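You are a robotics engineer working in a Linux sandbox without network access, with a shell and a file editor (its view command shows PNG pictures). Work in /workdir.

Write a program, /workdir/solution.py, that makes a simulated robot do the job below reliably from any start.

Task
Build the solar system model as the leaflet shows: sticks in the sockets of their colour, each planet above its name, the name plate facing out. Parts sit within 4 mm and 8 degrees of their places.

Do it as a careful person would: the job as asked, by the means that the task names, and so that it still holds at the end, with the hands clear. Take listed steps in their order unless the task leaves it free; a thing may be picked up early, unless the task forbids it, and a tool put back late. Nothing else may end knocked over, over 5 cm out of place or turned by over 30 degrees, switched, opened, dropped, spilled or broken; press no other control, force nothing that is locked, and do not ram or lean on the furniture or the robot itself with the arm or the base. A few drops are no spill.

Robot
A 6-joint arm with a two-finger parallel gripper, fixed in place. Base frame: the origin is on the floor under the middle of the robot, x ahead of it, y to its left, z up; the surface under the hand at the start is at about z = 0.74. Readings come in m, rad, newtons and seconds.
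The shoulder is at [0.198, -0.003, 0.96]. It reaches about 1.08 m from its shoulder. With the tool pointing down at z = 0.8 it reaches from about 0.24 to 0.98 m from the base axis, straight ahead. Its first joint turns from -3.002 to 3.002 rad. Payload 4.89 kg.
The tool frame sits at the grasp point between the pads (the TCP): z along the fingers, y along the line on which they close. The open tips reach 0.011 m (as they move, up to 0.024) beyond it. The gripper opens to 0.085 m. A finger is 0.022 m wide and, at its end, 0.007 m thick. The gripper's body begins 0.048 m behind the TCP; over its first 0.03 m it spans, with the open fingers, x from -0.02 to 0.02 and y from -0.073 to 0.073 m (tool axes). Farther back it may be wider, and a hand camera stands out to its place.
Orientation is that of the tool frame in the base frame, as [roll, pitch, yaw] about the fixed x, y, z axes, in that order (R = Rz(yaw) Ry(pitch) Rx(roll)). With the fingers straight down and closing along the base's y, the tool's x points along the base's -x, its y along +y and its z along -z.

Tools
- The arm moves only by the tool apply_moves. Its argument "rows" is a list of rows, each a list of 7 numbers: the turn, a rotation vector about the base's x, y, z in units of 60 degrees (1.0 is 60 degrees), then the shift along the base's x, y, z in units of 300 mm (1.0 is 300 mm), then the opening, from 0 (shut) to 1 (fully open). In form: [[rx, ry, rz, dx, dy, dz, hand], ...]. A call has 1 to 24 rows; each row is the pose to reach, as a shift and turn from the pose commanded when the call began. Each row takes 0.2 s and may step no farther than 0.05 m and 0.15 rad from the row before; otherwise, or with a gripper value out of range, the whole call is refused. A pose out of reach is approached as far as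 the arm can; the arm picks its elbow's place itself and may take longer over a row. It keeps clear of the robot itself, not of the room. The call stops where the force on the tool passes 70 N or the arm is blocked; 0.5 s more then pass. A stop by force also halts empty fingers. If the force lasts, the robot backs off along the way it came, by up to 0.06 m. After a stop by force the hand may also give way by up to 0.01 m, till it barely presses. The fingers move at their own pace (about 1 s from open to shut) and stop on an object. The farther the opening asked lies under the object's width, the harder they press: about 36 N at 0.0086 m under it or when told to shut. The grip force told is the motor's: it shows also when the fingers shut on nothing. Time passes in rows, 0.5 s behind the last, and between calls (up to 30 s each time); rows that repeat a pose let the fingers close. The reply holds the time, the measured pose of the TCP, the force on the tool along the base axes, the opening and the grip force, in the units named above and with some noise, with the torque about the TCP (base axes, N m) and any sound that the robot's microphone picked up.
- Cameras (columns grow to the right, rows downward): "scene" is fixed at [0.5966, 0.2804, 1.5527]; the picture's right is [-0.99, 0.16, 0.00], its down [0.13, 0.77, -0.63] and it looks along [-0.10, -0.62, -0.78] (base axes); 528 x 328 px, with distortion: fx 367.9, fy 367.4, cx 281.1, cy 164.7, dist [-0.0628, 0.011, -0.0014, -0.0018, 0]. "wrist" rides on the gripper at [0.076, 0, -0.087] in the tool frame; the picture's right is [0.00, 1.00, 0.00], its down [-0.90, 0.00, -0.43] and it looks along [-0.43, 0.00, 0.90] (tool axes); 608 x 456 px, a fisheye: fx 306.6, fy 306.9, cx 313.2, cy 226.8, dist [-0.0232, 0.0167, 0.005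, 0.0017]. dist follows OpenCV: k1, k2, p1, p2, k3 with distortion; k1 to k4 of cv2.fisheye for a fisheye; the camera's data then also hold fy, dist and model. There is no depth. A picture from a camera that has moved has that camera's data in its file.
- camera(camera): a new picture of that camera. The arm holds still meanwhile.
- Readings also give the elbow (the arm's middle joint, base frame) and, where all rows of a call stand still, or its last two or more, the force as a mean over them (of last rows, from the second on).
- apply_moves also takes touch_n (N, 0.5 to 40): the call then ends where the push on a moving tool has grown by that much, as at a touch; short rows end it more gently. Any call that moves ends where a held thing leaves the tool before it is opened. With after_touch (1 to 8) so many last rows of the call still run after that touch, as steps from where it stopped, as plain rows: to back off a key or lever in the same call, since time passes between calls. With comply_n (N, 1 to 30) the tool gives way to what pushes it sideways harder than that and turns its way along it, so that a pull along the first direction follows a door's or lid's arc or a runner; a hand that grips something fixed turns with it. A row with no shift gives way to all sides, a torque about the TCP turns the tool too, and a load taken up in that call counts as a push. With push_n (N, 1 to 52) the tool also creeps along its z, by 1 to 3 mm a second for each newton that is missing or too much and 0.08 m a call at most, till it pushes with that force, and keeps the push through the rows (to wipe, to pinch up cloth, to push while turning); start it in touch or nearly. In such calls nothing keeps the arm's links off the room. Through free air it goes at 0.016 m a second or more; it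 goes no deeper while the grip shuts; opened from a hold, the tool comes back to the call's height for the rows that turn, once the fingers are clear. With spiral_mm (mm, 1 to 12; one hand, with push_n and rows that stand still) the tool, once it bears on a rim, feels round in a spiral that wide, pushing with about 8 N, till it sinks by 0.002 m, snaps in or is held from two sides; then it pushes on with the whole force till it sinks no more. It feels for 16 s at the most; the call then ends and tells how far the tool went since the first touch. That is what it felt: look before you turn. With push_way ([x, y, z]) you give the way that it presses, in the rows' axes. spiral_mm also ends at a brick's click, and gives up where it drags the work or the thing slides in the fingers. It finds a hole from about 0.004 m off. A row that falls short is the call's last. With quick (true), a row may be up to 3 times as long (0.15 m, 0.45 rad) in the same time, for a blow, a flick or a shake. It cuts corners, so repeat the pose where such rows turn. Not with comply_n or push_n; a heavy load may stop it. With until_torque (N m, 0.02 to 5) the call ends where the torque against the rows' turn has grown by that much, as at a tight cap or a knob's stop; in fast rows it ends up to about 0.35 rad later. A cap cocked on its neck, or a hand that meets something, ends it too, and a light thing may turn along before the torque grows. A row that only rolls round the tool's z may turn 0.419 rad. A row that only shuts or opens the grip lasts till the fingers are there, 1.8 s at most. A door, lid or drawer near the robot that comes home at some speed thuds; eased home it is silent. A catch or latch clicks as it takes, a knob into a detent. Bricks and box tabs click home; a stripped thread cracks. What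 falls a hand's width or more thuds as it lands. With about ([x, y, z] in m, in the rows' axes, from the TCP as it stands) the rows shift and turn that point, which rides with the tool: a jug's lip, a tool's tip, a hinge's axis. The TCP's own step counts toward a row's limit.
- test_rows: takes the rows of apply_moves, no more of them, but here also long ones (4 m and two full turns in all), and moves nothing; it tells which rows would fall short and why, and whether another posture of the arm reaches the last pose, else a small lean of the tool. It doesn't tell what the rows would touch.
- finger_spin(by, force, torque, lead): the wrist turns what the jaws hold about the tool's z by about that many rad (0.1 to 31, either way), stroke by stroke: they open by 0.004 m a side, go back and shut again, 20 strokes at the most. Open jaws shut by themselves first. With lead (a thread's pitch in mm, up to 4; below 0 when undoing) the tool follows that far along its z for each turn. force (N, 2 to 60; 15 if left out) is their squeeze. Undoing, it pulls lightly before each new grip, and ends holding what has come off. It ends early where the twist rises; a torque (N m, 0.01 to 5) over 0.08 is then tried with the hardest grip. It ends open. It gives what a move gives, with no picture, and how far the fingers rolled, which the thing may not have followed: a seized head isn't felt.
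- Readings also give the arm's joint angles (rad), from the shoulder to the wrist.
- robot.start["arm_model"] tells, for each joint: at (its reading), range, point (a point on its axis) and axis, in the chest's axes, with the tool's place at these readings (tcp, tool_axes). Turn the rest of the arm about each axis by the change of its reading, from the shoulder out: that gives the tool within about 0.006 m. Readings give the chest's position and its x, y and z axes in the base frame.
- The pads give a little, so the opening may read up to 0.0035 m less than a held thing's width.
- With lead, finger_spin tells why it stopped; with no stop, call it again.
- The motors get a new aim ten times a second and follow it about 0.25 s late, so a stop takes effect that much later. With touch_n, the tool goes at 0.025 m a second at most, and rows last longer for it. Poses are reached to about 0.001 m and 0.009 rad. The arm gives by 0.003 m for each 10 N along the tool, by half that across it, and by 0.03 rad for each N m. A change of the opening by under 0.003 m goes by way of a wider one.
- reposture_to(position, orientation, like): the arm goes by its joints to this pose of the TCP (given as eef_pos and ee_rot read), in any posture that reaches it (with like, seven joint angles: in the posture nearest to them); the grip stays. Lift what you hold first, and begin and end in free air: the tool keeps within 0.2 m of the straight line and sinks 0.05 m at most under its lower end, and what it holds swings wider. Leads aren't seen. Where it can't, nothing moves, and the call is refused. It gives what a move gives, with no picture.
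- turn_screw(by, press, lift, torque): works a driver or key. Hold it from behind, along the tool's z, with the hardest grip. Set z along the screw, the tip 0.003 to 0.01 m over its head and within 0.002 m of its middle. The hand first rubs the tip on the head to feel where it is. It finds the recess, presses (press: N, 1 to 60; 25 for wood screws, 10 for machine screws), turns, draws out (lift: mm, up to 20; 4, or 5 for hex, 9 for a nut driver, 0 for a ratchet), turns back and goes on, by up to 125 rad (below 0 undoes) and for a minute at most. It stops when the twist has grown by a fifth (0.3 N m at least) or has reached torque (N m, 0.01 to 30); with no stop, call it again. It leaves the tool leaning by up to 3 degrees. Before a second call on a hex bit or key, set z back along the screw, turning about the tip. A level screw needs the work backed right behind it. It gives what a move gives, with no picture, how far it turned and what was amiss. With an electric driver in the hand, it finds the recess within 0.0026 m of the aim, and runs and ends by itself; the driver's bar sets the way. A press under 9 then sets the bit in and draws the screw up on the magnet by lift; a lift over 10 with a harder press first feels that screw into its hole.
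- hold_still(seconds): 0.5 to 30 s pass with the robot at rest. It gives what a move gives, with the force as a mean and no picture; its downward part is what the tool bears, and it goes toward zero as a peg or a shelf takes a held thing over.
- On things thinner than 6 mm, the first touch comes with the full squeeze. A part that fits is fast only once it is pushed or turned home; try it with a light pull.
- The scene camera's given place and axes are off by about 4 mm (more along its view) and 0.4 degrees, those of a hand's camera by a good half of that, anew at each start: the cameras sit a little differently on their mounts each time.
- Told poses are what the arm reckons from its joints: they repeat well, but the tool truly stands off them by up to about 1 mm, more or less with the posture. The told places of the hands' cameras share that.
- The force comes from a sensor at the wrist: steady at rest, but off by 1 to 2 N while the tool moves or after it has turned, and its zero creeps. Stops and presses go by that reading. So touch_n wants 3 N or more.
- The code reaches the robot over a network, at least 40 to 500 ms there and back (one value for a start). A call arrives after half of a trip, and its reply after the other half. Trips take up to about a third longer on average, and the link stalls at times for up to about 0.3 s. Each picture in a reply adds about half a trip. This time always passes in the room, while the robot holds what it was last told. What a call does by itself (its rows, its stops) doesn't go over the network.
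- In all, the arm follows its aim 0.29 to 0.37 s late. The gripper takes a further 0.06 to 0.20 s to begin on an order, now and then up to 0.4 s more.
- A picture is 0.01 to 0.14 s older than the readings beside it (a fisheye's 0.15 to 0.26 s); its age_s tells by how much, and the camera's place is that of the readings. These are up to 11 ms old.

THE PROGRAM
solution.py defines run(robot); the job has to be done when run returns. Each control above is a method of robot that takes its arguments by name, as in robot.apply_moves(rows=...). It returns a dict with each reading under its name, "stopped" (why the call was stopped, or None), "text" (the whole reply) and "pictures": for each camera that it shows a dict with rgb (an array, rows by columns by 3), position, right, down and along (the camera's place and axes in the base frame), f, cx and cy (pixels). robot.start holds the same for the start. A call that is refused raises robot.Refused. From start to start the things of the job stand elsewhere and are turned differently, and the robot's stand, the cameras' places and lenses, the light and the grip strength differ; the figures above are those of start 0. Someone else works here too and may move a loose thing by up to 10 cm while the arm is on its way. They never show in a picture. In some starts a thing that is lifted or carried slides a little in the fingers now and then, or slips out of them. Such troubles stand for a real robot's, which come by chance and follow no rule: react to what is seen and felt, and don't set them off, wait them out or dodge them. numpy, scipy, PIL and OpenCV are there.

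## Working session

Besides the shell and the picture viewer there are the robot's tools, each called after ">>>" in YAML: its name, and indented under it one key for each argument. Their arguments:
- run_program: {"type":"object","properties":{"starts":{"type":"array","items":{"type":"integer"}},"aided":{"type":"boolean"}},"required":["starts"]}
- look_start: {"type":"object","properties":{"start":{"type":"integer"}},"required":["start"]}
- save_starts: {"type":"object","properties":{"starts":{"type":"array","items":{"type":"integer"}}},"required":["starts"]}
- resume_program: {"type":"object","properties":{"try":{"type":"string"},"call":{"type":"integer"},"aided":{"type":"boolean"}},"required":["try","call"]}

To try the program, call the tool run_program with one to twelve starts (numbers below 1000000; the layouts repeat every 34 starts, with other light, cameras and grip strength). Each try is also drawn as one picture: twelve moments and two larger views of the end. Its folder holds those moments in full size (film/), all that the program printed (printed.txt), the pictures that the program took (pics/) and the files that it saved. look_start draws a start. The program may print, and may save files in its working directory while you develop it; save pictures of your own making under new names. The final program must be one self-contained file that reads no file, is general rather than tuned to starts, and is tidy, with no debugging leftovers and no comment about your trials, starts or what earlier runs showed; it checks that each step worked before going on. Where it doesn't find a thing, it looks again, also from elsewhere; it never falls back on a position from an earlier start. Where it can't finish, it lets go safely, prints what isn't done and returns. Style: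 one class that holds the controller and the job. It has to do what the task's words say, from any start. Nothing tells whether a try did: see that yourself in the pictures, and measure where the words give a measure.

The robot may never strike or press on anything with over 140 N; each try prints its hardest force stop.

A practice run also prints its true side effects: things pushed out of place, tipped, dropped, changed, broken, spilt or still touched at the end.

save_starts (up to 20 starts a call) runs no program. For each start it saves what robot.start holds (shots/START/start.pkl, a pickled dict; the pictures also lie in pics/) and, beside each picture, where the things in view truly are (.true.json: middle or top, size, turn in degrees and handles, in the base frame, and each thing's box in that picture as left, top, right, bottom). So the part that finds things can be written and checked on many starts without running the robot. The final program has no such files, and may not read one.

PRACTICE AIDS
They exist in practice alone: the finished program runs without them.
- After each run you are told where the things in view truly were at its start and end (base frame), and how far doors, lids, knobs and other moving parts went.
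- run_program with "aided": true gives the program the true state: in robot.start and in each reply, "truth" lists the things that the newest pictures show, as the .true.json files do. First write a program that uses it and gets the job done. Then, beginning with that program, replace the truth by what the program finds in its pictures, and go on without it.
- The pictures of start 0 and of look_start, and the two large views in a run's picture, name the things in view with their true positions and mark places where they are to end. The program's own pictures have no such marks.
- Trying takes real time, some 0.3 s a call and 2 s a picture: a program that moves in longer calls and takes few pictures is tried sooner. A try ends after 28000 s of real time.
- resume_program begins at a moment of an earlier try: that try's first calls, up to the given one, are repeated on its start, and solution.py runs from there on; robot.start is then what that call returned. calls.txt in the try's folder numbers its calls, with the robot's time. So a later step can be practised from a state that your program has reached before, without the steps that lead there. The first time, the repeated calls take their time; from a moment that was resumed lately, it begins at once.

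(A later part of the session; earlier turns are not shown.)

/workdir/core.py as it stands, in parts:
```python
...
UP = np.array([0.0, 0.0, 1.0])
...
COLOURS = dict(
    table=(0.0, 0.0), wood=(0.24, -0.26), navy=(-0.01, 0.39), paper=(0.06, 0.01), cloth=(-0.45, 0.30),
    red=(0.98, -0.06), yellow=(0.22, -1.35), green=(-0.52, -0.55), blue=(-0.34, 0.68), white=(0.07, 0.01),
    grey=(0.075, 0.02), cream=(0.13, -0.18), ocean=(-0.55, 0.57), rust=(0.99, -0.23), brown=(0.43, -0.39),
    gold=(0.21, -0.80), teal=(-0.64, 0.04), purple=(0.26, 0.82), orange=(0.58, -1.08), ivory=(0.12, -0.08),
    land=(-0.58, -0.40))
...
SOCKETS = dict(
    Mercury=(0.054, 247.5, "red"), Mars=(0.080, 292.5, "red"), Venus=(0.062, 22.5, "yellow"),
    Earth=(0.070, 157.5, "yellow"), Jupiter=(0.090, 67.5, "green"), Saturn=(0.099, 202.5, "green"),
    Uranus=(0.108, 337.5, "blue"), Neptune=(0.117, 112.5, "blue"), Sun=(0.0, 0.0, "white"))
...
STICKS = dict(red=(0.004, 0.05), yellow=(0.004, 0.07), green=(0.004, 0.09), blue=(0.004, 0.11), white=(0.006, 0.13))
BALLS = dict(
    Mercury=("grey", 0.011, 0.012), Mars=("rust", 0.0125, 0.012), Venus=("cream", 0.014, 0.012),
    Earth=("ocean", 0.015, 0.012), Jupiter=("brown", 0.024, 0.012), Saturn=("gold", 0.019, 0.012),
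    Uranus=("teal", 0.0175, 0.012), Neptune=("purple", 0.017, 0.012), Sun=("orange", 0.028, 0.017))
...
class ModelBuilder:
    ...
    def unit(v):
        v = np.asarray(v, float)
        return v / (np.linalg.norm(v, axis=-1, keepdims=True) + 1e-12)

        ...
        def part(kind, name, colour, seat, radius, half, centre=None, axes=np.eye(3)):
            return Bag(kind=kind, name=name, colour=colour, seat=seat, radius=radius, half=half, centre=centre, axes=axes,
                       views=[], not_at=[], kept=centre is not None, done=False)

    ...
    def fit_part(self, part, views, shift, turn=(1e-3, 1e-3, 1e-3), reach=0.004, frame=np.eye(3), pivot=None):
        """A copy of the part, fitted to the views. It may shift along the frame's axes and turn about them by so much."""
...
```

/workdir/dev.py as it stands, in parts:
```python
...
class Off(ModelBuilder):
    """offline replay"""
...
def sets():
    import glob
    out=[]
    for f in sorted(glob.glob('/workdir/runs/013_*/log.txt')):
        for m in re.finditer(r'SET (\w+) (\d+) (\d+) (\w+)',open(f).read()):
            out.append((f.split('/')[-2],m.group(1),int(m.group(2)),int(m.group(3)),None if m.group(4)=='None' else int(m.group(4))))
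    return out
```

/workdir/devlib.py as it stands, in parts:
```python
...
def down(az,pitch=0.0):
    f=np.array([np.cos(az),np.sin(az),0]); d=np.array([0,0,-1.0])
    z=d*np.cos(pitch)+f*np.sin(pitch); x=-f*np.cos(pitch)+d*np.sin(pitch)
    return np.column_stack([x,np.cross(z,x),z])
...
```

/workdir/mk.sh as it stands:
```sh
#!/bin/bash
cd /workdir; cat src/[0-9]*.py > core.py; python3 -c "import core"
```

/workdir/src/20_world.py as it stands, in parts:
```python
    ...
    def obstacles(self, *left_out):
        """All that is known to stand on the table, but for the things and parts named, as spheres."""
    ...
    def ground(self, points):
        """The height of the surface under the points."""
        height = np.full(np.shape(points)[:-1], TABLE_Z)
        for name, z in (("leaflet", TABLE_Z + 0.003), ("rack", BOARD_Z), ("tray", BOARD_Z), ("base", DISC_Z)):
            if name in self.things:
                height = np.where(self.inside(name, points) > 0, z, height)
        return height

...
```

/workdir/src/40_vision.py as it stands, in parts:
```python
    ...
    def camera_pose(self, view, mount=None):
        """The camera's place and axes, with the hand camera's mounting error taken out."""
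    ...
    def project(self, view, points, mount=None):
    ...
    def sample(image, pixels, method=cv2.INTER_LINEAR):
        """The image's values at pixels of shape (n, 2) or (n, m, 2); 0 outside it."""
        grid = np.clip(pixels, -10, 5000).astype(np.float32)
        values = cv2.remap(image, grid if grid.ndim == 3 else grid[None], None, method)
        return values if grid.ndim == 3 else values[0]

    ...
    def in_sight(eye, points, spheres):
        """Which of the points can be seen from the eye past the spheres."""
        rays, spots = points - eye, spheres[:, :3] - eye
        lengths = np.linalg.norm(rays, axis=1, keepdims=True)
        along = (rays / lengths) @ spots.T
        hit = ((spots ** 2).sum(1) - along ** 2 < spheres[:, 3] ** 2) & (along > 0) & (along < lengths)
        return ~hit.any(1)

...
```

View /workdir/v/a.png

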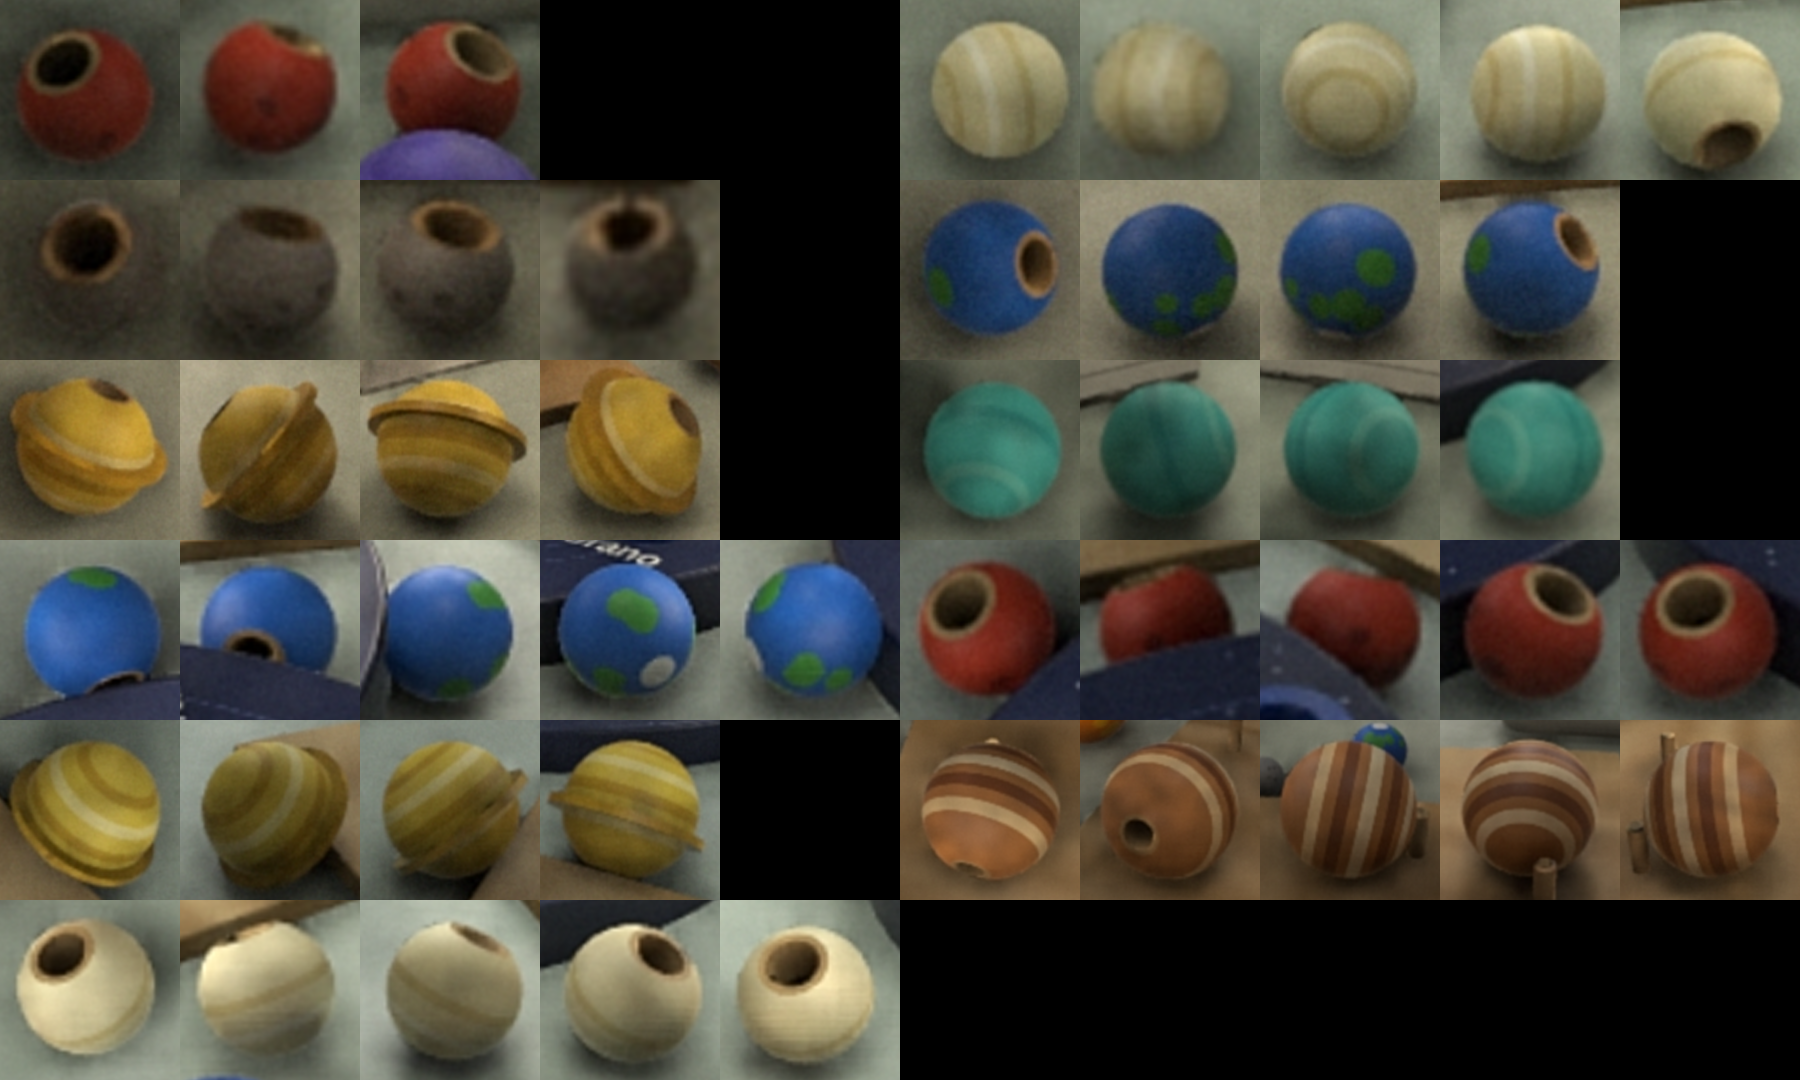

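```bash
cd /workdir && cat > src/62_axis.py <<'E'


    # ------------------------------------------------------------------ which way round a part lies

    @staticmethod
    def directions(count):
        """Directions spread evenly over the sphere, from the top down."""
        z, angle = 1 - (2 * np.arange(count) + 1) / count, np.pi * (3 - 5 ** 0.5) * np.arange(count)
        return np.column_stack([np.sqrt(1 - z * z) * np.cos(angle), np.sqrt(1 - z * z) * np.sin(angle), z])

    def surface(self, view, part, spots, normals):
        """The light and colour at spots on a part, and how squarely the view shows each (0 if it is hidden)."""
        eye, pixels = self.camera_pose(view)[0], self.project(view, spots)
        facing = np.maximum((self.unit(eye - spots) * normals).sum(-1), 0) * (self.sample(view.free, pixels) > 0.9)
        spheres, ray = self.obstacles(part.name), self.unit(part.centre - eye)
        spheres = spheres[np.linalg.norm(np.cross(spheres[:, :3] - eye, ray), axis=1) < spheres[:, 3] + 1.2 * part.radius]
        facing[facing > 0] *= self.in_sight(eye, spots[facing > 0], spheres + [0, 0, 0, 0.001])
        return self.sample(view.light, pixels), self.sample(view.chroma, pixels) - self.tint, facing

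    def pole_marks(self, part, views, poles):
        """For directions from a ball's centre: how much it looks like the hole there, like a white cap, and how well it is seen."""
        first = self.unit(np.cross(poles, [0.31, 0.9, 0.3]))
        angles = np.arange(8)[:, None] * np.pi / 4
        around = np.cos(angles) * first[:, None] + np.sin(angles) * np.cross(poles, first)[:, None]
        bore, poles = STICKS[SOCKETS[part.name][2]][0], poles[:, None]
        wide = min((bore + 0.004) / part.radius, 0.75)
        normals = wide * around + np.sqrt(1 - wide ** 2) * poles
        inner = part.centre + part.half * poles + bore * around * np.tile([[0.3], [0.75]], (4, 1))
        hole, cap, shown = 0.0, 0.0, 0.0
        for view in views:
            light, chroma, facing = self.surface(view, part, inner, poles)
            light_around, chroma_around, facing_around = self.surface(view, part, part.centre + part.radius * normals, normals)
            visible = facing_around > 0.2
            weight = np.maximum(facing.min(1) - 0.25, 0) * (visible.sum(1) > 3)
            darker = light_around - light.mean(1, keepdims=True)
            change = np.linalg.norm(chroma_around - chroma.mean(1, keepdims=True), axis=2)
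            bare = np.clip(2 + 8 * chroma[..., 0].mean(1), 0, 1)[:, None]
            for_hole = np.sort(np.where(visible, darker + bare * np.minimum(change, 0.5), 9), axis=1)[:, 1]
            for_cap = np.exp(-(np.linalg.norm(chroma[:, ::2] - COLOURS["white"], axis=2).mean(1) / 0.25) ** 2)
            for_cap *= np.sort(np.where(visible, change * (darker < 0), 9), axis=1)[:, 1] > 0.3
            hole, cap, shown = hole + weight * for_hole, cap + weight * for_cap, shown + weight
        return hole / (shown + 0.1), cap / (shown + 0.1), shown

    def band_axis(self, part, views):
        """The upper pole of a ball's painted bands, and the share of the pattern on it that they explain."""
        normals, patterns = [], []
        for view in views:
            spots = self.directions(5000)
            light, chroma, facing = self.surface(view, part, part.centre + part.radius * spots, spots)
            spots, values = spots[facing > 0.4], np.column_stack([light, 1.5 * chroma])[facing > 0.4]
            if len(spots) > 200:
                x, y, z = spots.T
                smooth = np.column_stack([x ** a * y ** b * z ** c for a in range(5) for b in range(5 - a) for c in range(5 - a - b)])
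                values = values - smooth @ np.linalg.lstsq(smooth, values, rcond=1e-4)[0]
                normals.append(spots)
                patterns.append(np.clip(values / values.std(), -2.5, 2.5))
        if not normals:
            return UP, 0.0
        normals, patterns = np.vstack(normals), np.vstack(patterns)

        def explained(axis):
            zones = (np.arccos(np.clip(normals @ axis, -1, 1)) / 0.06).astype(int)
            return sum((np.bincount(zones, values) ** 2 / (np.bincount(zones) + 20)).sum() for values in patterns.T)

        axis = max(self.directions(1600)[:800], key=explained)
        axis = max(self.unit(axis + 0.06 * self.directions(60) * np.linspace(0.2, 1, 3)[:, None, None]).reshape(-1, 3), key=explained)
        return axis * np.sign(axis[2]), explained(axis) / (patterns ** 2).sum()
E
./mk.sh; cat >> dev.py <<'E'
def allsets():
    return sets()+[('010_start0',n,a,b+1,0) for n,a,b in (('Mars',124,128),('Mercury',132,136),('Earth',140,144),('Saturn',234,238),('Jupiter',352,356),('Neptune',370,374),('Uranus',492,495),('Sun',849,853))]+[('011_start0','Saturn',53,58,0)]
E
cat > t8.py <<'E'
from dev import *
from multiprocessing import Pool
def deg(a): return np.degrees(np.arccos(np.clip(a[2],-1,1)))
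def one(x):
    run,name,a,b,t=x
    o=Off(run,a); p=[q for q in o.parts if q.name==name][0]; p.axes=np.eye(3); p.radius=BALLS[name][1]
    views=[o.view(k) for k in range(a,b)]
    f=o.fit_part(p,views,(0.004,)*3,reach=0.005); p.centre=f.centre
    s=f'{run[4:]:8}{name:8}t={t!s:4} sh {f.share:.2f} c {f.contrast:.2f} z-{(p.centre[2]-o.ground(p.centre)-p.radius)*1000:5.1f}'
    D=o.directions(3000)
    for vs in (views[:1],views[:2],views):
        t0=time.time(); h,c,w=o.pole_marks(p,vs,D); t1=time.time(); ax,e=o.band_axis(p,vs)
        s+=f' | hole {h.max():.2f}@{180-deg(D[h.argmax()]):3.0f} cap {c.max():.2f}@{deg(D[c.argmax()]):3.0f} band {e:.2f}@{deg(ax):3.0f}'
    return s+f' {t1-t0:.2f} {time.time()-t1:.2f}'
with Pool(2) as P:
    for r in P.map(one,sorted(allsets(),key=lambda x:x[1])): print(r)
E
OMP_NUM_THREADS=1 python3 t8.py
```

```text
start24 Earth   t=131  sh 0.78 c 0.29 z- -0.4 | hole 0.97@136 cap 0.34@ 63 band 0.36@ 49 | hole 0.97@136 cap 0.34@ 63 band 0.26@ 50 | hole 1.02@136 cap 0.28@ 55 band 0.28@ 49 0.04 0.10
start28 Earth   t=98   sh 0.82 c 0.43 z- -0.6 | hole 0.72@107 cap 0.00@  1 band 0.24@ 80 | hole 1.12@107 cap 0.00@  1 band 0.28@ 82 | hole 1.12@107 cap 0.74@100 band 0.17@ 86 0.06 0.11
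start0  Earth   t=0    sh 0.80 c 0.36 z- -1.7 | hole 0.13@116 cap 0.79@  4 band 0.16@ 60 | hole 0.13@116 cap 0.80@  3 band 0.17@ 50 | hole 0.15@ 78 cap 0.80@  1 band 0.16@  2 0.05 0.11
start6  Jupiter t=101  sh 0.66 c 0.42 z- -0.5 | hole 0.34@119 cap 0.00@  1 band 0.52@ 76 | hole 0.74@106 cap 0.00@  1 band 0.49@ 76 | hole 0.74@106 cap 0.00@  1 band 0.56@ 79 0.06 0.10
start0  Jupiter t=0    sh 0.61 c 0.41 z- -1.2 | hole 0.28@125 cap 0.00@  1 band 0.57@  1 | hole 0.34@123 cap 0.00@  1 band 0.56@  0 | hole 0.38@119 cap 0.00@  1 band 0.63@  1 0.07 0.11
start10 Mars    t=152  sh 0.82 c 0.46 z- -1.0 | hole 1.37@157 cap 0.01@ 31 band 0.43@ 26 | hole 1.37@157 cap 0.02@ 39 band 0.30@ 27 | hole 1.18@157 cap 0.01@ 39 band 0.33@ 28 0.03 0.07
start4  Mars    t=152  sh 0.80 c 0.42 z-  0.6 | hole 1.04@152 cap 0.00@ 60 band 0.43@ 27 | hole 1.02@152 cap 0.00@ 60 band 0.31@ 27 | hole 1.00@151 cap 0.23@109 band 0.32@ 30 0.06 0.11
start0  Mars    t=0    sh 0.92 c 0.57 z- -1.8 | hole 0.27@147 cap 0.00@  1 band 0.15@ 45 | hole 0.31@ 68 cap 0.00@  1 band 0.12@ 59 | hole 0.47@ 80 cap 0.00@  1 band 0.07@ 10 0.05 0.11
start24 Mercury t=167  sh 0.65 c 0.21 z- -0.2 | hole 1.35@171 cap 0.00@  1 band 0.38@ 12 | hole 1.32@171 cap 0.00@  1 band 0.25@ 13 | hole 1.28@171 cap 0.00@  1 band 0.25@ 12 0.04 0.10
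start0  Mercury t=0    sh 0.82 c 0.53 z- -2.3 | hole 0.18@124 cap 0.00@  1 band 0.23@ 68 | hole 0.25@ 67 cap 0.00@  1 band 0.17@ 61 | hole 0.47@ 67 cap 0.03@117 band 0.08@ 72 0.07 0.12
start10 Neptune t=None sh 0.89 c 0.55 z- -2.3 | hole 0.19@110 cap 0.00@  1 band 0.32@  2 | hole 0.19@110 cap 0.00@  1 band 0.30@  1 | hole 0.27@ 64 cap 0.00@  1 band 0.29@  1 0.05 0.10
start24 Neptune t=None sh 0.93 c 0.55 z- -1.2 | hole 0.21@131 cap 0.00@  1 band 0.31@  1 | hole 0.20@111 cap 0.00@  1 band 0.28@  0 | hole 0.25@ 69 cap 0.00@  1 band 0.29@  0 0.05 0.09
start26 Neptune t=None sh 0.88 c 0.56 z- -1.0 | hole 0.18@106 cap 0.00@  1 band 0.41@  0 | hole 0.19@ 81 cap 0.00@  1 band 0.38@  0 | hole 0.25@ 73 cap 0.00@  1 band 0.36@  0 0.05 0.11
start28 Neptune t=None sh 0.91 c 0.53 z- -1.6 | hole 0.18@116 cap 0.00@  1 band 0.49@  1 | hole 0.29@ 66 cap 0.00@  1 band 0.45@  0 | hole 0.32@ 66 cap 0.00@  1 band 0.44@  0 0.05 0.09
start4  Neptune t=None sh 0.83 c 0.59 z- -0.8 | hole 0.36@107 cap 0.00@  1 band 0.29@  0 | hole 0.36@107 cap 0.00@  1 band 0.33@  2 | hole 0.30@119 cap 0.00@  1 band 0.29@  1 0.03 0.08
start6  Neptune t=None sh 0.90 c 0.51 z- -0.9 | hole 0.20@107 cap 0.00@  1 band 0.40@  0 | hole 0.25@ 67 cap 0.00@  1 band 0.39@  1 | hole 0.24@ 63 cap 0.00@  1 band 0.43@  0 0.05 0.10
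start9  Neptune t=None sh 0.82 c 0.55 z- -1.4 | hole 0.18@130 cap 0.00@  1 band 0.48@  2 | hole 0.22@ 63 cap 0.00@  1 band 0.36@  1 | hole 0.22@ 63 cap 0.00@  1 band 0.38@  1 0.05 0.10
start0  Neptune t=0    sh 0.88 c 0.54 z- -1.1 | hole 0.21@121 cap 0.00@  1 band 0.47@  3 | hole 0.19@107 cap 0.00@  1 band 0.39@  2 | hole 0.22@ 62 cap 0.00@  1 band 0.38@  0 0.05 0.11
start24 Saturn  t=130  sh 0.47 c 0.22 z- -0.2 | hole 0.65@137 cap 0.00@  1 band 0.43@ 49 | hole 0.65@137 cap 0.00@  1 band 0.42@ 50 | hole 0.70@137 cap 0.01@103 band 0.41@ 49 0.04 0.09
start4  Saturn  t=43   sh 0.58 c 0.28 z-  0.5 | hole 0.54@110 cap 0.09@ 27 band 0.58@ 44 | hole 0.54@110 cap 0.09@ 27 band 0.59@ 44 | hole 0.39@ 74 cap 0.06@ 27 band 0.47@ 43 0.05 0.09
start0  Saturn  t=0    sh 0.70 c 0.49 z- -1.5 | hole 0.35@140 cap 0.00@  1 band 0.52@  1 | hole 0.35@140 cap 0.00@  1 band 0.50@  0 | hole 0.39@ 83 cap 0.00@ 62 band 0.56@  0 0.07 0.11
start0  Saturn  t=0    sh 0.76 c 0.52 z- -1.4 | hole 0.28@141 cap 0.00@  1 band 0.50@  1 | hole 0.30@141 cap 0.00@  1 band 0.48@  0 | hole 0.37@ 77 cap 0.04@ 61 band 0.56@  0 0.06 0.11
start10 Sun     t=None sh 0.83 c 0.54 z-  1.4 | hole 0.26@112 cap 0.00@ 29 band 0.16@ 53 | hole 0.30@ 95 cap 0.00@ 29 band 0.12@ 18 | hole 0.30@ 82 cap 0.00@ 29 band 0.07@ 70 0.05 0.09
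start24 Sun     t=None sh 0.85 c 0.45 z- -0.8 | hole 0.49@163 cap 0.00@ 24 band 0.13@ 48 | hole 0.40@163 cap 0.00@ 24 band 0.07@ 65 | hole 0.40@ 67 cap 0.00@ 24 band 0.06@ 21 0.05 0.09
start26 Sun     t=None sh 0.89 c 0.47 z-  2.7 | hole 0.35@158 cap 0.00@ 24 band 0.26@ 24 | hole 0.29@ 80 cap 0.00@ 24 band 0.15@ 22 | hole 0.38@ 70 cap 0.00@ 21 band 0.09@ 21 0.05 0.08
start28 Sun     t=None sh 0.84 c 0.28 z- -1.4 | hole 0.26@126 cap 0.00@ 29 band 0.14@ 26 | hole 0.29@ 72 cap 0.00@118 band 0.13@ 75 | hole 0.29@ 72 cap 0.01@ 29 band 0.07@ 40 0.05 0.09
start4  Sun     t=None sh 0.81 c 0.25 z- -0.9 | hole 0.30@149 cap 0.00@ 26 band 0.14@ 37 | hole 0.35@101 cap 0.00@ 95 band 0.09@ 27 | hole 0.35@101 cap 0.00@121 band 0.08@ 28 0.05 0.09
start6  Sun     t=None sh 0.85 c 0.24 z- -1.0 | hole 0.25@150 cap 0.00@ 74 band 0.18@ 27 | hole 0.28@ 78 cap 0.00@122 band 0.09@ 19 | hole 0.28@ 78 cap 0.00@105 band 0.08@ 42 0.05 0.09
start9  Sun     t=None sh 0.88 c 0.47 z- -1.7 | hole 0.31@124 cap 0.00@ 21 band 0.17@ 23 | hole 0.31@124 cap 0.00@ 21 band 0.14@ 27 | hole 0.37@ 72 cap 0.00@ 10 band 0.08@ 28 0.06 0.09
start0  Sun     t=0    sh 0.80 c 0.25 z- -1.3 | hole 0.33@136 cap 0.00@ 62 band 0.14@ 37 | hole 0.39@ 83 cap 0.00@107 band 0.08@ 76 | hole 0.39@ 83 cap 0.00@107 band 0.05@ 87 0.05 0.10
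start26 Uranus  t=70   sh 0.83 c 0.66 z-  0.0 | hole 0.10@130 cap 0.00@  1 band 0.47@ 72 | hole 0.19@ 70 cap 0.00@  1 band 0.38@ 71 | hole 0.16@ 67 cap 0.00@  1 band 0.46@ 71 0.04 0.09
start0  Uranus  t=0    sh 0.94 c 0.73 z- -1.6 | hole 0.06@115 cap 0.00@  1 band 0.54@  2 | hole 0.10@ 73 cap 0.00@  1 band 0.49@  1 | hole 0.19@ 84 cap 0.00@  1 band 0.56@  0 0.04 0.10
start10 Venus   t=78   sh 0.83 c 0.66 z- -1.9 | hole 0.16@108 cap 0.00@  1 band 0.42@ 79 | hole 0.25@ 64 cap 0.00@  1 band 0.40@ 77 | hole 1.01@ 80 cap 0.00@  1 band 0.38@ 78 0.05 0.11
start9  Venus   t=151  sh 0.77 c 0.70 z- -0.5 | hole 1.45@157 cap 0.00@  1 band 0.40@ 27 | hole 1.43@150 cap 0.00@  1 band 0.36@ 27 | hole 1.46@151 cap 0.00@  1 band 0.41@ 29 0.05 0.11
```

```bash
cd /workdir; wc -l src/*.py; cat mk.sh; cat src/00_head.py src/10_geom.py src/20_world.py
```

```text
   78 src/00_head.py
  101 src/10_geom.py
  127 src/20_world.py
  202 src/30_motion.py
  207 src/40_vision.py
  154 src/50_survey.py
  143 src/60_parts.py
   67 src/62_axis.py
   48 src/65_study.py
  338 src/70_hand.py
   79 src/90_job.py
 1544 total
#!/bin/bash
cd /workdir; cat src/[0-9]*.py > core.py; python3 -c "import core"
"""Builds the solar system model in the order of its leaflet.

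The hand camera finds the things on the table by colour and measures them by fitting their known
outlines to its pictures. Grips and routes are chosen against a simple model of the table top.
Every part is measured again in the hand, lowered until it is felt to sit, and looked at afterwards.
Lengths are in metres and angles in radians, unless a line says otherwise.
"""
import heapq
from types import SimpleNamespace as Bag

import cv2
import numpy as np
from scipy.spatial.transform import Rotation

UP = np.array([0.0, 0.0, 1.0])
TABLE_Z, BOARD_Z, DISC_Z, RIM_Z, SOCKET_FLOOR_Z, SLOT_Z = 0.740, 0.748, 0.756, 0.778, 0.758, 0.768
OVERVIEW_Z = 1.07
FULL_GAP, PAD_HALF = 0.085, 0.011
PITCHES = np.radians(np.arange(-60, 36, 5))
CAMERA = np.array([0.076, 0.0, -0.087])
TRIALS = np.array([(0, 0), (2, 0), (-2, 0), (0, 2), (0, -2), (4, 0), (-4, 0)]) / 1000

# Colours as (log red/green, log blue/green), measured from the colour of the table top.
TABLE_TINT = (-0.04, -0.10)
COLOURS = dict(
    table=(0.0, 0.0), wood=(0.24, -0.26), navy=(-0.01, 0.39), paper=(0.06, 0.01), cloth=(-0.45, 0.30),
    red=(0.98, -0.06), yellow=(0.22, -1.35), green=(-0.52, -0.55), blue=(-0.34, 0.68), white=(0.07, 0.01),
    grey=(0.075, 0.02), cream=(0.13, -0.18), ocean=(-0.55, 0.57), rust=(0.99, -0.23), brown=(0.43, -0.39),
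    gold=(0.21, -0.80), teal=(-0.64, 0.04), purple=(0.26, 0.82), orange=(0.58, -1.08), ivory=(0.12, -0.08),
    land=(-0.58, -0.40))
SECOND_SHADE = dict(white="ivory", ocean="land")

# The base, in its own frame: name -> (orbit radius, bearing in degrees, colour of socket and stick).
SOCKETS = dict(
    Mercury=(0.054, 247.5, "red"), Mars=(0.080, 292.5, "red"), Venus=(0.062, 22.5, "yellow"),
    Earth=(0.070, 157.5, "yellow"), Jupiter=(0.090, 67.5, "green"), Saturn=(0.099, 202.5, "green"),
    Uranus=(0.108, 337.5, "blue"), Neptune=(0.117, 112.5, "blue"), Sun=(0.0, 0.0, "white"))
DISC_RADIUS, SLOT_Y = 0.135, -0.116

# The parts. Sticks: colour -> (radius, length). Balls: name -> (colour, radius, depth of the hole).
STICKS = dict(red=(0.004, 0.05), yellow=(0.004, 0.07), green=(0.004, 0.09), blue=(0.004, 0.11), white=(0.006, 0.13))
BALLS = dict(
    Mercury=("grey", 0.011, 0.012), Mars=("rust", 0.0125, 0.012), Venus=("cream", 0.014, 0.012),
    Earth=("ocean", 0.015, 0.012), Jupiter=("brown", 0.024, 0.012), Saturn=("gold", 0.019, 0.012),
    Uranus=("teal", 0.0175, 0.012), Neptune=("purple", 0.017, 0.012), Sun=("orange", 0.028, 0.017))
STICK_BEVEL, FLAT_RADIUS, COLLAR_RADIUS, COLLAR_DROP = 0.0006, 0.0062, 0.0227, 0.0045
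RING_OUTER, RING_INNER, RING_THICKNESS = 0.0297, 0.0197, 0.005
PLATE = np.array([0.070, 0.005, 0.034])

# The other things on the table, each in its own frame.
SIZES = dict(table=(1.2, 0.8), rack=(0.20, 0.22), tray=(0.24, 0.30), bin=(0.215, 0.272))
CUPS = [("green", -0.075, 0.025), ("yellow", -0.025, 0.025), ("blue", 0.025, 0.025), ("red", 0.075, 0.025),
        ("yellow", -0.075, -0.03), ("blue", -0.025, -0.03), ("red", 0.025, -0.03), ("green", 0.075, -0.03),
        ("white", 0.0, 0.08)]
PEGS = [(x, y) for x in (-0.08, 0.0, 0.08) for y in (-0.055, 0.0245, 0.11)]
CUP_Z, PEG_Z, HOLDER_Y, HOLDER_Z, PEDESTAL_Y, BIN_Z = 0.766, 0.768, -0.085, 0.760, -0.113, 0.83
LEAFLET_WIDTH, LEAFLET_HEIGHT, LEAFLET_LEAN = 0.42, 0.30, 0.524


def run(robot):
    ModelBuilder(robot).build()


class ModelBuilder:
    """The controller and the job."""

    def __init__(self, robot):
        self.robot = robot
        self.reading = robot.start
        self.opening = min(robot.start["finger_gap"], FULL_GAP)
        self.arm = self.arm_lengths(robot.start)
        self.mount = np.zeros(6)
        self.tint = np.array(TABLE_TINT, np.float32)
        self.shapes = {name: self.thing_spheres(name) for name in ("table", "base", "rack", "tray", "leaflet", "bin")}
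        self.things = {}
        self.parts = []
        self.held = None

    # ------------------------------------------------------------------ geometry

    @staticmethod
    def altered(bag, **changes):
        return Bag(**{**vars(bag), **changes})

    @staticmethod
    def unit(v):
        v = np.asarray(v, float)
        return v / (np.linalg.norm(v, axis=-1, keepdims=True) + 1e-12)

    @staticmethod
    def wrap(angle):
        return (angle + np.pi) % (2 * np.pi) - np.pi

    @staticmethod
    def spin(angle):
        c, s = np.cos(angle), np.sin(angle)
        return np.array([[c, -s, 0], [s, c, 0], [0, 0, 1.0]])

    @staticmethod
    def turn(vector):
        return cv2.Rodrigues(np.asarray(vector, float))[0]

    @staticmethod
    def turn_vector(matrix):
        return Rotation.from_matrix(matrix).as_rotvec()

    def swing(self, a, b):
        """The least rotation that takes direction a to direction b."""
        axis = np.cross(a, b)
        if np.linalg.norm(axis) < 1e-9:
            axis = np.cross(a, [0.6, 0.8, 0.0]) * 1e-3 * (np.dot(a, b) < 0)
        return self.turn(self.unit(axis) * np.arccos(np.clip(np.dot(a, b), -1, 1)))

    def downward(self, heading, pitch=0.0):
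        """Tool axes with the camera facing the heading and the fingers raised that way by pitch."""
        c, s = np.cos(pitch), np.sin(pitch)
        return self.spin(heading) @ np.array([[-c, 0, s], [0, 1, 0], [-s, 0, -c]])

    def place_in(self, pose, points):
        """Points given in the frame of a thing at pose (x, y, yaw, rise), in the base frame."""
        return np.asarray(points, float) @ self.spin(pose[2]).T + [pose[0], pose[1], pose[3]]

    def local(self, name, points):
        pose = self.things[name]
        return (np.asarray(points, float) - [pose[0], pose[1], pose[3]]) @ self.spin(pose[2])

    @staticmethod
    def socket_spot(name, z):
        radius, bearing, _ = SOCKETS[name]
        return np.array([radius * np.cos(np.radians(bearing)), radius * np.sin(np.radians(bearing)), z])

    @staticmethod
    def corners(width, depth, z, y=0.0):
        return np.array([[a * width / 2, y + b * depth / 2, z] for a, b in ((-1, -1), (1, -1), (1, 1), (-1, 1))])

    @staticmethod
    def leaflet_spots(across, up):
        across, up = np.broadcast_arrays(across, up)
        spots = [across, up * np.sin(LEAFLET_LEAN), TABLE_Z + 0.004 + up * np.cos(LEAFLET_LEAN)]
        return np.stack(spots, -1).reshape(-1, 3)

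    # Outlines are rows of (point, tangent, weight) and run counter-clockwise as the camera sees them.

    def arc(self, centre, axis, radius, count, toward=None, half=np.pi):
        u = np.asarray((0.31, 0.9, 0.3) if toward is None else toward, float)
        u = self.unit(u - axis * (u @ axis))
        v = np.array([axis[1] * u[2] - axis[2] * u[1], axis[2] * u[0] - axis[0] * u[2], axis[0] * u[1] - axis[1] * u[0]])
        a = half * ((2 * np.arange(count)[:, None] + 1) / count - 1)
        return np.hstack([centre + radius * (np.cos(a) * u + np.sin(a) * v), np.cos(a) * v - np.sin(a) * u,
                          np.ones((count, 1))])

    def line(self, a, b, count):
        t = np.linspace(0.08, 0.92, count)[:, None]
        return np.hstack([a + t * (b - a), np.tile(np.append(self.unit(b - a), 1.0), (count, 1))])

    def polygon(self, corners, count):
        return np.vstack([self.line(a, b, count) for a, b in zip(corners, np.roll(corners, -1, 0))])

    def ball_outline(self, centre, radius, eye, count=48):
        ratio = radius / np.linalg.norm(eye - centre)
        axis = self.unit(eye - centre)
        return self.arc(centre + axis * radius * ratio, axis, radius * np.sqrt(1 - ratio ** 2), count)

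    def rod_outline(self, foot, top, radius, eye, count=12, ends=(True, True)):
        axis = self.unit(top - foot)
        front = self.unit(eye - foot - axis * ((eye - foot) @ axis))
        side = np.cross(axis, front) * radius
        pieces = [self.line(foot + side, top + side, count), self.line(top - side, foot - side, count)]
        for end, out, wanted in ((foot, -axis, ends[0]), (top, axis, ends[1])):
            if wanted:
                sign = 1.0 if (eye - end) @ out > 0 else -1.0
                pieces.append(self.arc(end, sign * out, radius, 8, -sign * front, 1.1))
        return np.vstack(pieces)


    def box_outline(self, centre, axes, size, sides):
        """The outline of a box whose faces on these sides (signs along its axes) are turned to the camera."""
        corners = np.array([(1, 1, -1), (1, -1, -1), (1, -1, 1), (-1, -1, 1), (-1, 1, 1), (-1, 1, -1)]) * sides * size / 2
        return self.polygon(centre + corners[::-int(np.prod(sides))] @ axes.T, 10)
    # ------------------------------------------------------------------ what is in the way

    @staticmethod
    def finger_reach(gap):
        """How far the finger tips reach beyond the TCP at this gap."""
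        return np.sqrt(0.0575 ** 2 - (gap / 2 - 0.0057) ** 2) - 0.033

    def hand_boxes(self, gap):
        """The hand as rounded boxes in the tool frame: rows of (low corner, high corner, rounding)."""
        y, z = gap / 2, self.finger_reach(gap)
        finger = np.array([
            [-0.011, y, z - 0.012, 0.011, y + 0.0075, z, 0],
            [-0.011, y, z - 0.038, 0.011, y + 0.015, z - 0.012, 0],
            [-0.0195, y, z - 0.058, 0.0195, y + 0.033, z - 0.038, 0],
            [-0.0195, 0, z - 0.075, 0.0195, min(y + 0.05, 0.075), z - 0.058, 0]])
        other = finger[:, [0, 4, 2, 3, 1, 5, 6]] * [1, -1, 1, 1, -1, 1, 1]
        body = [[-0.02, -0.074, -0.097, 0.02, 0.074, z - 0.075, 0],
                [-0.055, -0.022, -0.11, 0.04, 0.022, -0.072, 0],
                [0.04, -0.01, -0.118, 0.08, 0.01, -0.092, 0],
                [0.074, -0.008, -0.105, 0.093, 0.008, -0.086, 0.009],
                [0, 0, -0.26, 0, 0, -0.11, 0.043]]
        return np.vstack([finger, other, body])

    @staticmethod
    def chain(a, b, radius, spacing=None):
        a, b = np.asarray(a, float), np.asarray(b, float)
        count = int(np.linalg.norm(b - a) / (spacing or radius)) + 2
        return np.column_stack([np.linspace(a, b, count), np.full(count, radius)])

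    def loop(self, corners, radius, spacing=None):
        return np.vstack([self.chain(a, b, radius, spacing) for a, b in zip(corners, np.roll(corners, -1, 0))])

    def hoop(self, centre, axis, radius, thickness, count):
        return np.column_stack([self.arc(np.asarray(centre, float), axis, radius, count)[:, :3], np.full(count, thickness)])

    def thing_spheres(self, name):
        """A thing on the table as spheres (x, y, z, radius) in its own frame."""
        if name == "base":
            spheres = [self.hoop([0, 0, DISC_Z - 0.008], UP, DISC_RADIUS - 0.007, 0.008, 130),
                       self.loop(self.corners(0.074, 0.009, SLOT_Z - 0.004, SLOT_Y), 0.004)]
            for socket in SOCKETS:
                radius = 0.009 if socket == "Sun" else 0.006
                spheres += [self.hoop(self.socket_spot(socket, RIM_Z - d), UP, radius, 0.0033, 10) for d in (0.003, 0.009, 0.016)]
        elif name == "rack":
            spheres = [self.loop(self.corners(0.192, 0.212, BOARD_Z - 0.004), 0.004),
                       self.loop(self.corners(0.076, 0.009, HOLDER_Z - 0.004, HOLDER_Y), 0.004)]
            for colour, x, y in CUPS:
                spheres += [self.hoop([x, y, CUP_Z - d], UP, STICKS[colour][0] + 0.002, 0.0033, 10) for d in (0.003, 0.01)]
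        elif name == "tray":
            spheres = [self.loop(self.corners(0.232, 0.292, BOARD_Z - 0.004), 0.004),
                       self.hoop([0, PEDESTAL_Y, BOARD_Z + 0.004], UP, 0.019, 0.004, 30),
                       self.hoop([0, PEDESTAL_Y, BOARD_Z + 0.009], UP, 0.013, 0.005, 16)]
            spheres += [self.chain([x, y, BOARD_Z], [x, y, PEG_Z - 0.003], 0.0038) for x, y in PEGS]
        elif name == "bin":
            width, depth = SIZES["bin"]
            spheres = [self.loop(self.corners(width - 0.008, depth - 0.008, z), 0.007, 0.009)
                       for z in np.arange(BIN_Z - 0.004, TABLE_Z, -0.014)]
            spheres += [self.chain([x, -0.09, BIN_Z - 0.01], [x, 0.09, BIN_Z - 0.01], 0.035) for x in (-0.06, 0, 0.06)]
        elif name == "leaflet":
            across = np.linspace(-0.5, 0.5, 36) * (LEAFLET_WIDTH - 0.006)
            sheet = self.leaflet_spots(across, np.linspace(0, LEAFLET_HEIGHT, 26)[:, None]) + [0, 0.005, -0.003]
            spheres = [np.column_stack([sheet, np.full(len(sheet), 0.009)])]
        else:
            spheres = [np.empty((0, 4))]
        return np.vstack(spheres)

    def part_spheres(self, part):
        centre, (along, _, axis) = part.centre, part.axes.T
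        if part.kind == "stick":
            half = axis * (part.half - part.radius / 2)
            return self.chain(centre - half, centre + half, part.radius * 1.08)
        if part.kind == "ring":
            return self.hoop(centre, axis, RING_OUTER - 0.003, 0.0035, 48)
        if part.kind == "plate":
            rim = self.corners(PLATE[0] - 0.004, PLATE[2] - 0.004, 0)[:, :2] @ [along, axis]
            return self.loop(centre + rim, 0.003)
        return np.array([[*centre, COLLAR_RADIUS if part.name == "Saturn" else part.radius]])

    def obstacles(self, *left_out):
        """All that is known to stand on the table, but for the things and parts named, as spheres."""
        spheres = [np.empty((0, 4))]
        for name, pose in self.things.items():
            if name not in left_out:
                own = self.shapes[name]
                spheres.append(np.column_stack([self.place_in(pose, own[:, :3]), own[:, 3]]))
        for part in self.parts:
            if part.centre is not None and part.name not in left_out and not (self.held and self.held.part is part):
                spheres.append(self.part_spheres(part))
        return np.vstack(spheres)

    def inside(self, name, points):
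        """How far within a thing's footprint the points lie."""
        spots = self.local(name, points)[..., :2]
        if name == "base":
            return DISC_RADIUS - np.linalg.norm(spots, axis=-1)
        if name == "leaflet":
            return ([LEAFLET_WIDTH / 2, 0.095] - np.abs(spots - [0, 0.095])).min(-1)
        return (np.array(SIZES[name]) / 2 - np.abs(spots)).min(-1)

    def ground(self, points):
        """The height of the surface under the points."""
        height = np.full(np.shape(points)[:-1], TABLE_Z)
        for name, z in (("leaflet", TABLE_Z + 0.003), ("rack", BOARD_Z), ("tray", BOARD_Z), ("base", DISC_Z)):
            if name in self.things:
                height = np.where(self.inside(name, points) > 0, z, height)
        return height

    @staticmethod
    def clearance(position, axes, boxes, spheres, limit=0.04):
        """The least distance between the boxes, carried at this pose, and the spheres."""
        spots = (spheres[:, :3] - position) @ axes
        pad = boxes[:, 6:] + limit
        near = ((spots + spheres[:, 3:] > (boxes[:, :3] - pad).min(0))
                & (spots - spheres[:, 3:] < (boxes[:, 3:6] + pad).max(0))).all(1)
        if not near.any():
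            return limit
        spots = spots[near, None]
        out = np.maximum(boxes[:, :3] - spots, spots - boxes[:, 3:6])
        distance = np.linalg.norm(np.maximum(out, 0), axis=2) + np.minimum(out.max(2), 0)
        return min(limit, (distance - boxes[:, 6] - spheres[near, 3:]).min())

    def headroom(self, position, axes, boxes):
        """The least height of the boxes, carried at this pose, over the surfaces under them."""
        picks = np.array([[a, b, c] for a in (0, 3) for b in (1, 4) for c in (2, 5)])
        spots = position + boxes[:, picks] @ axes.T
        return (spots[..., 2] - boxes[:, 6:] - self.ground(spots)).min()
```

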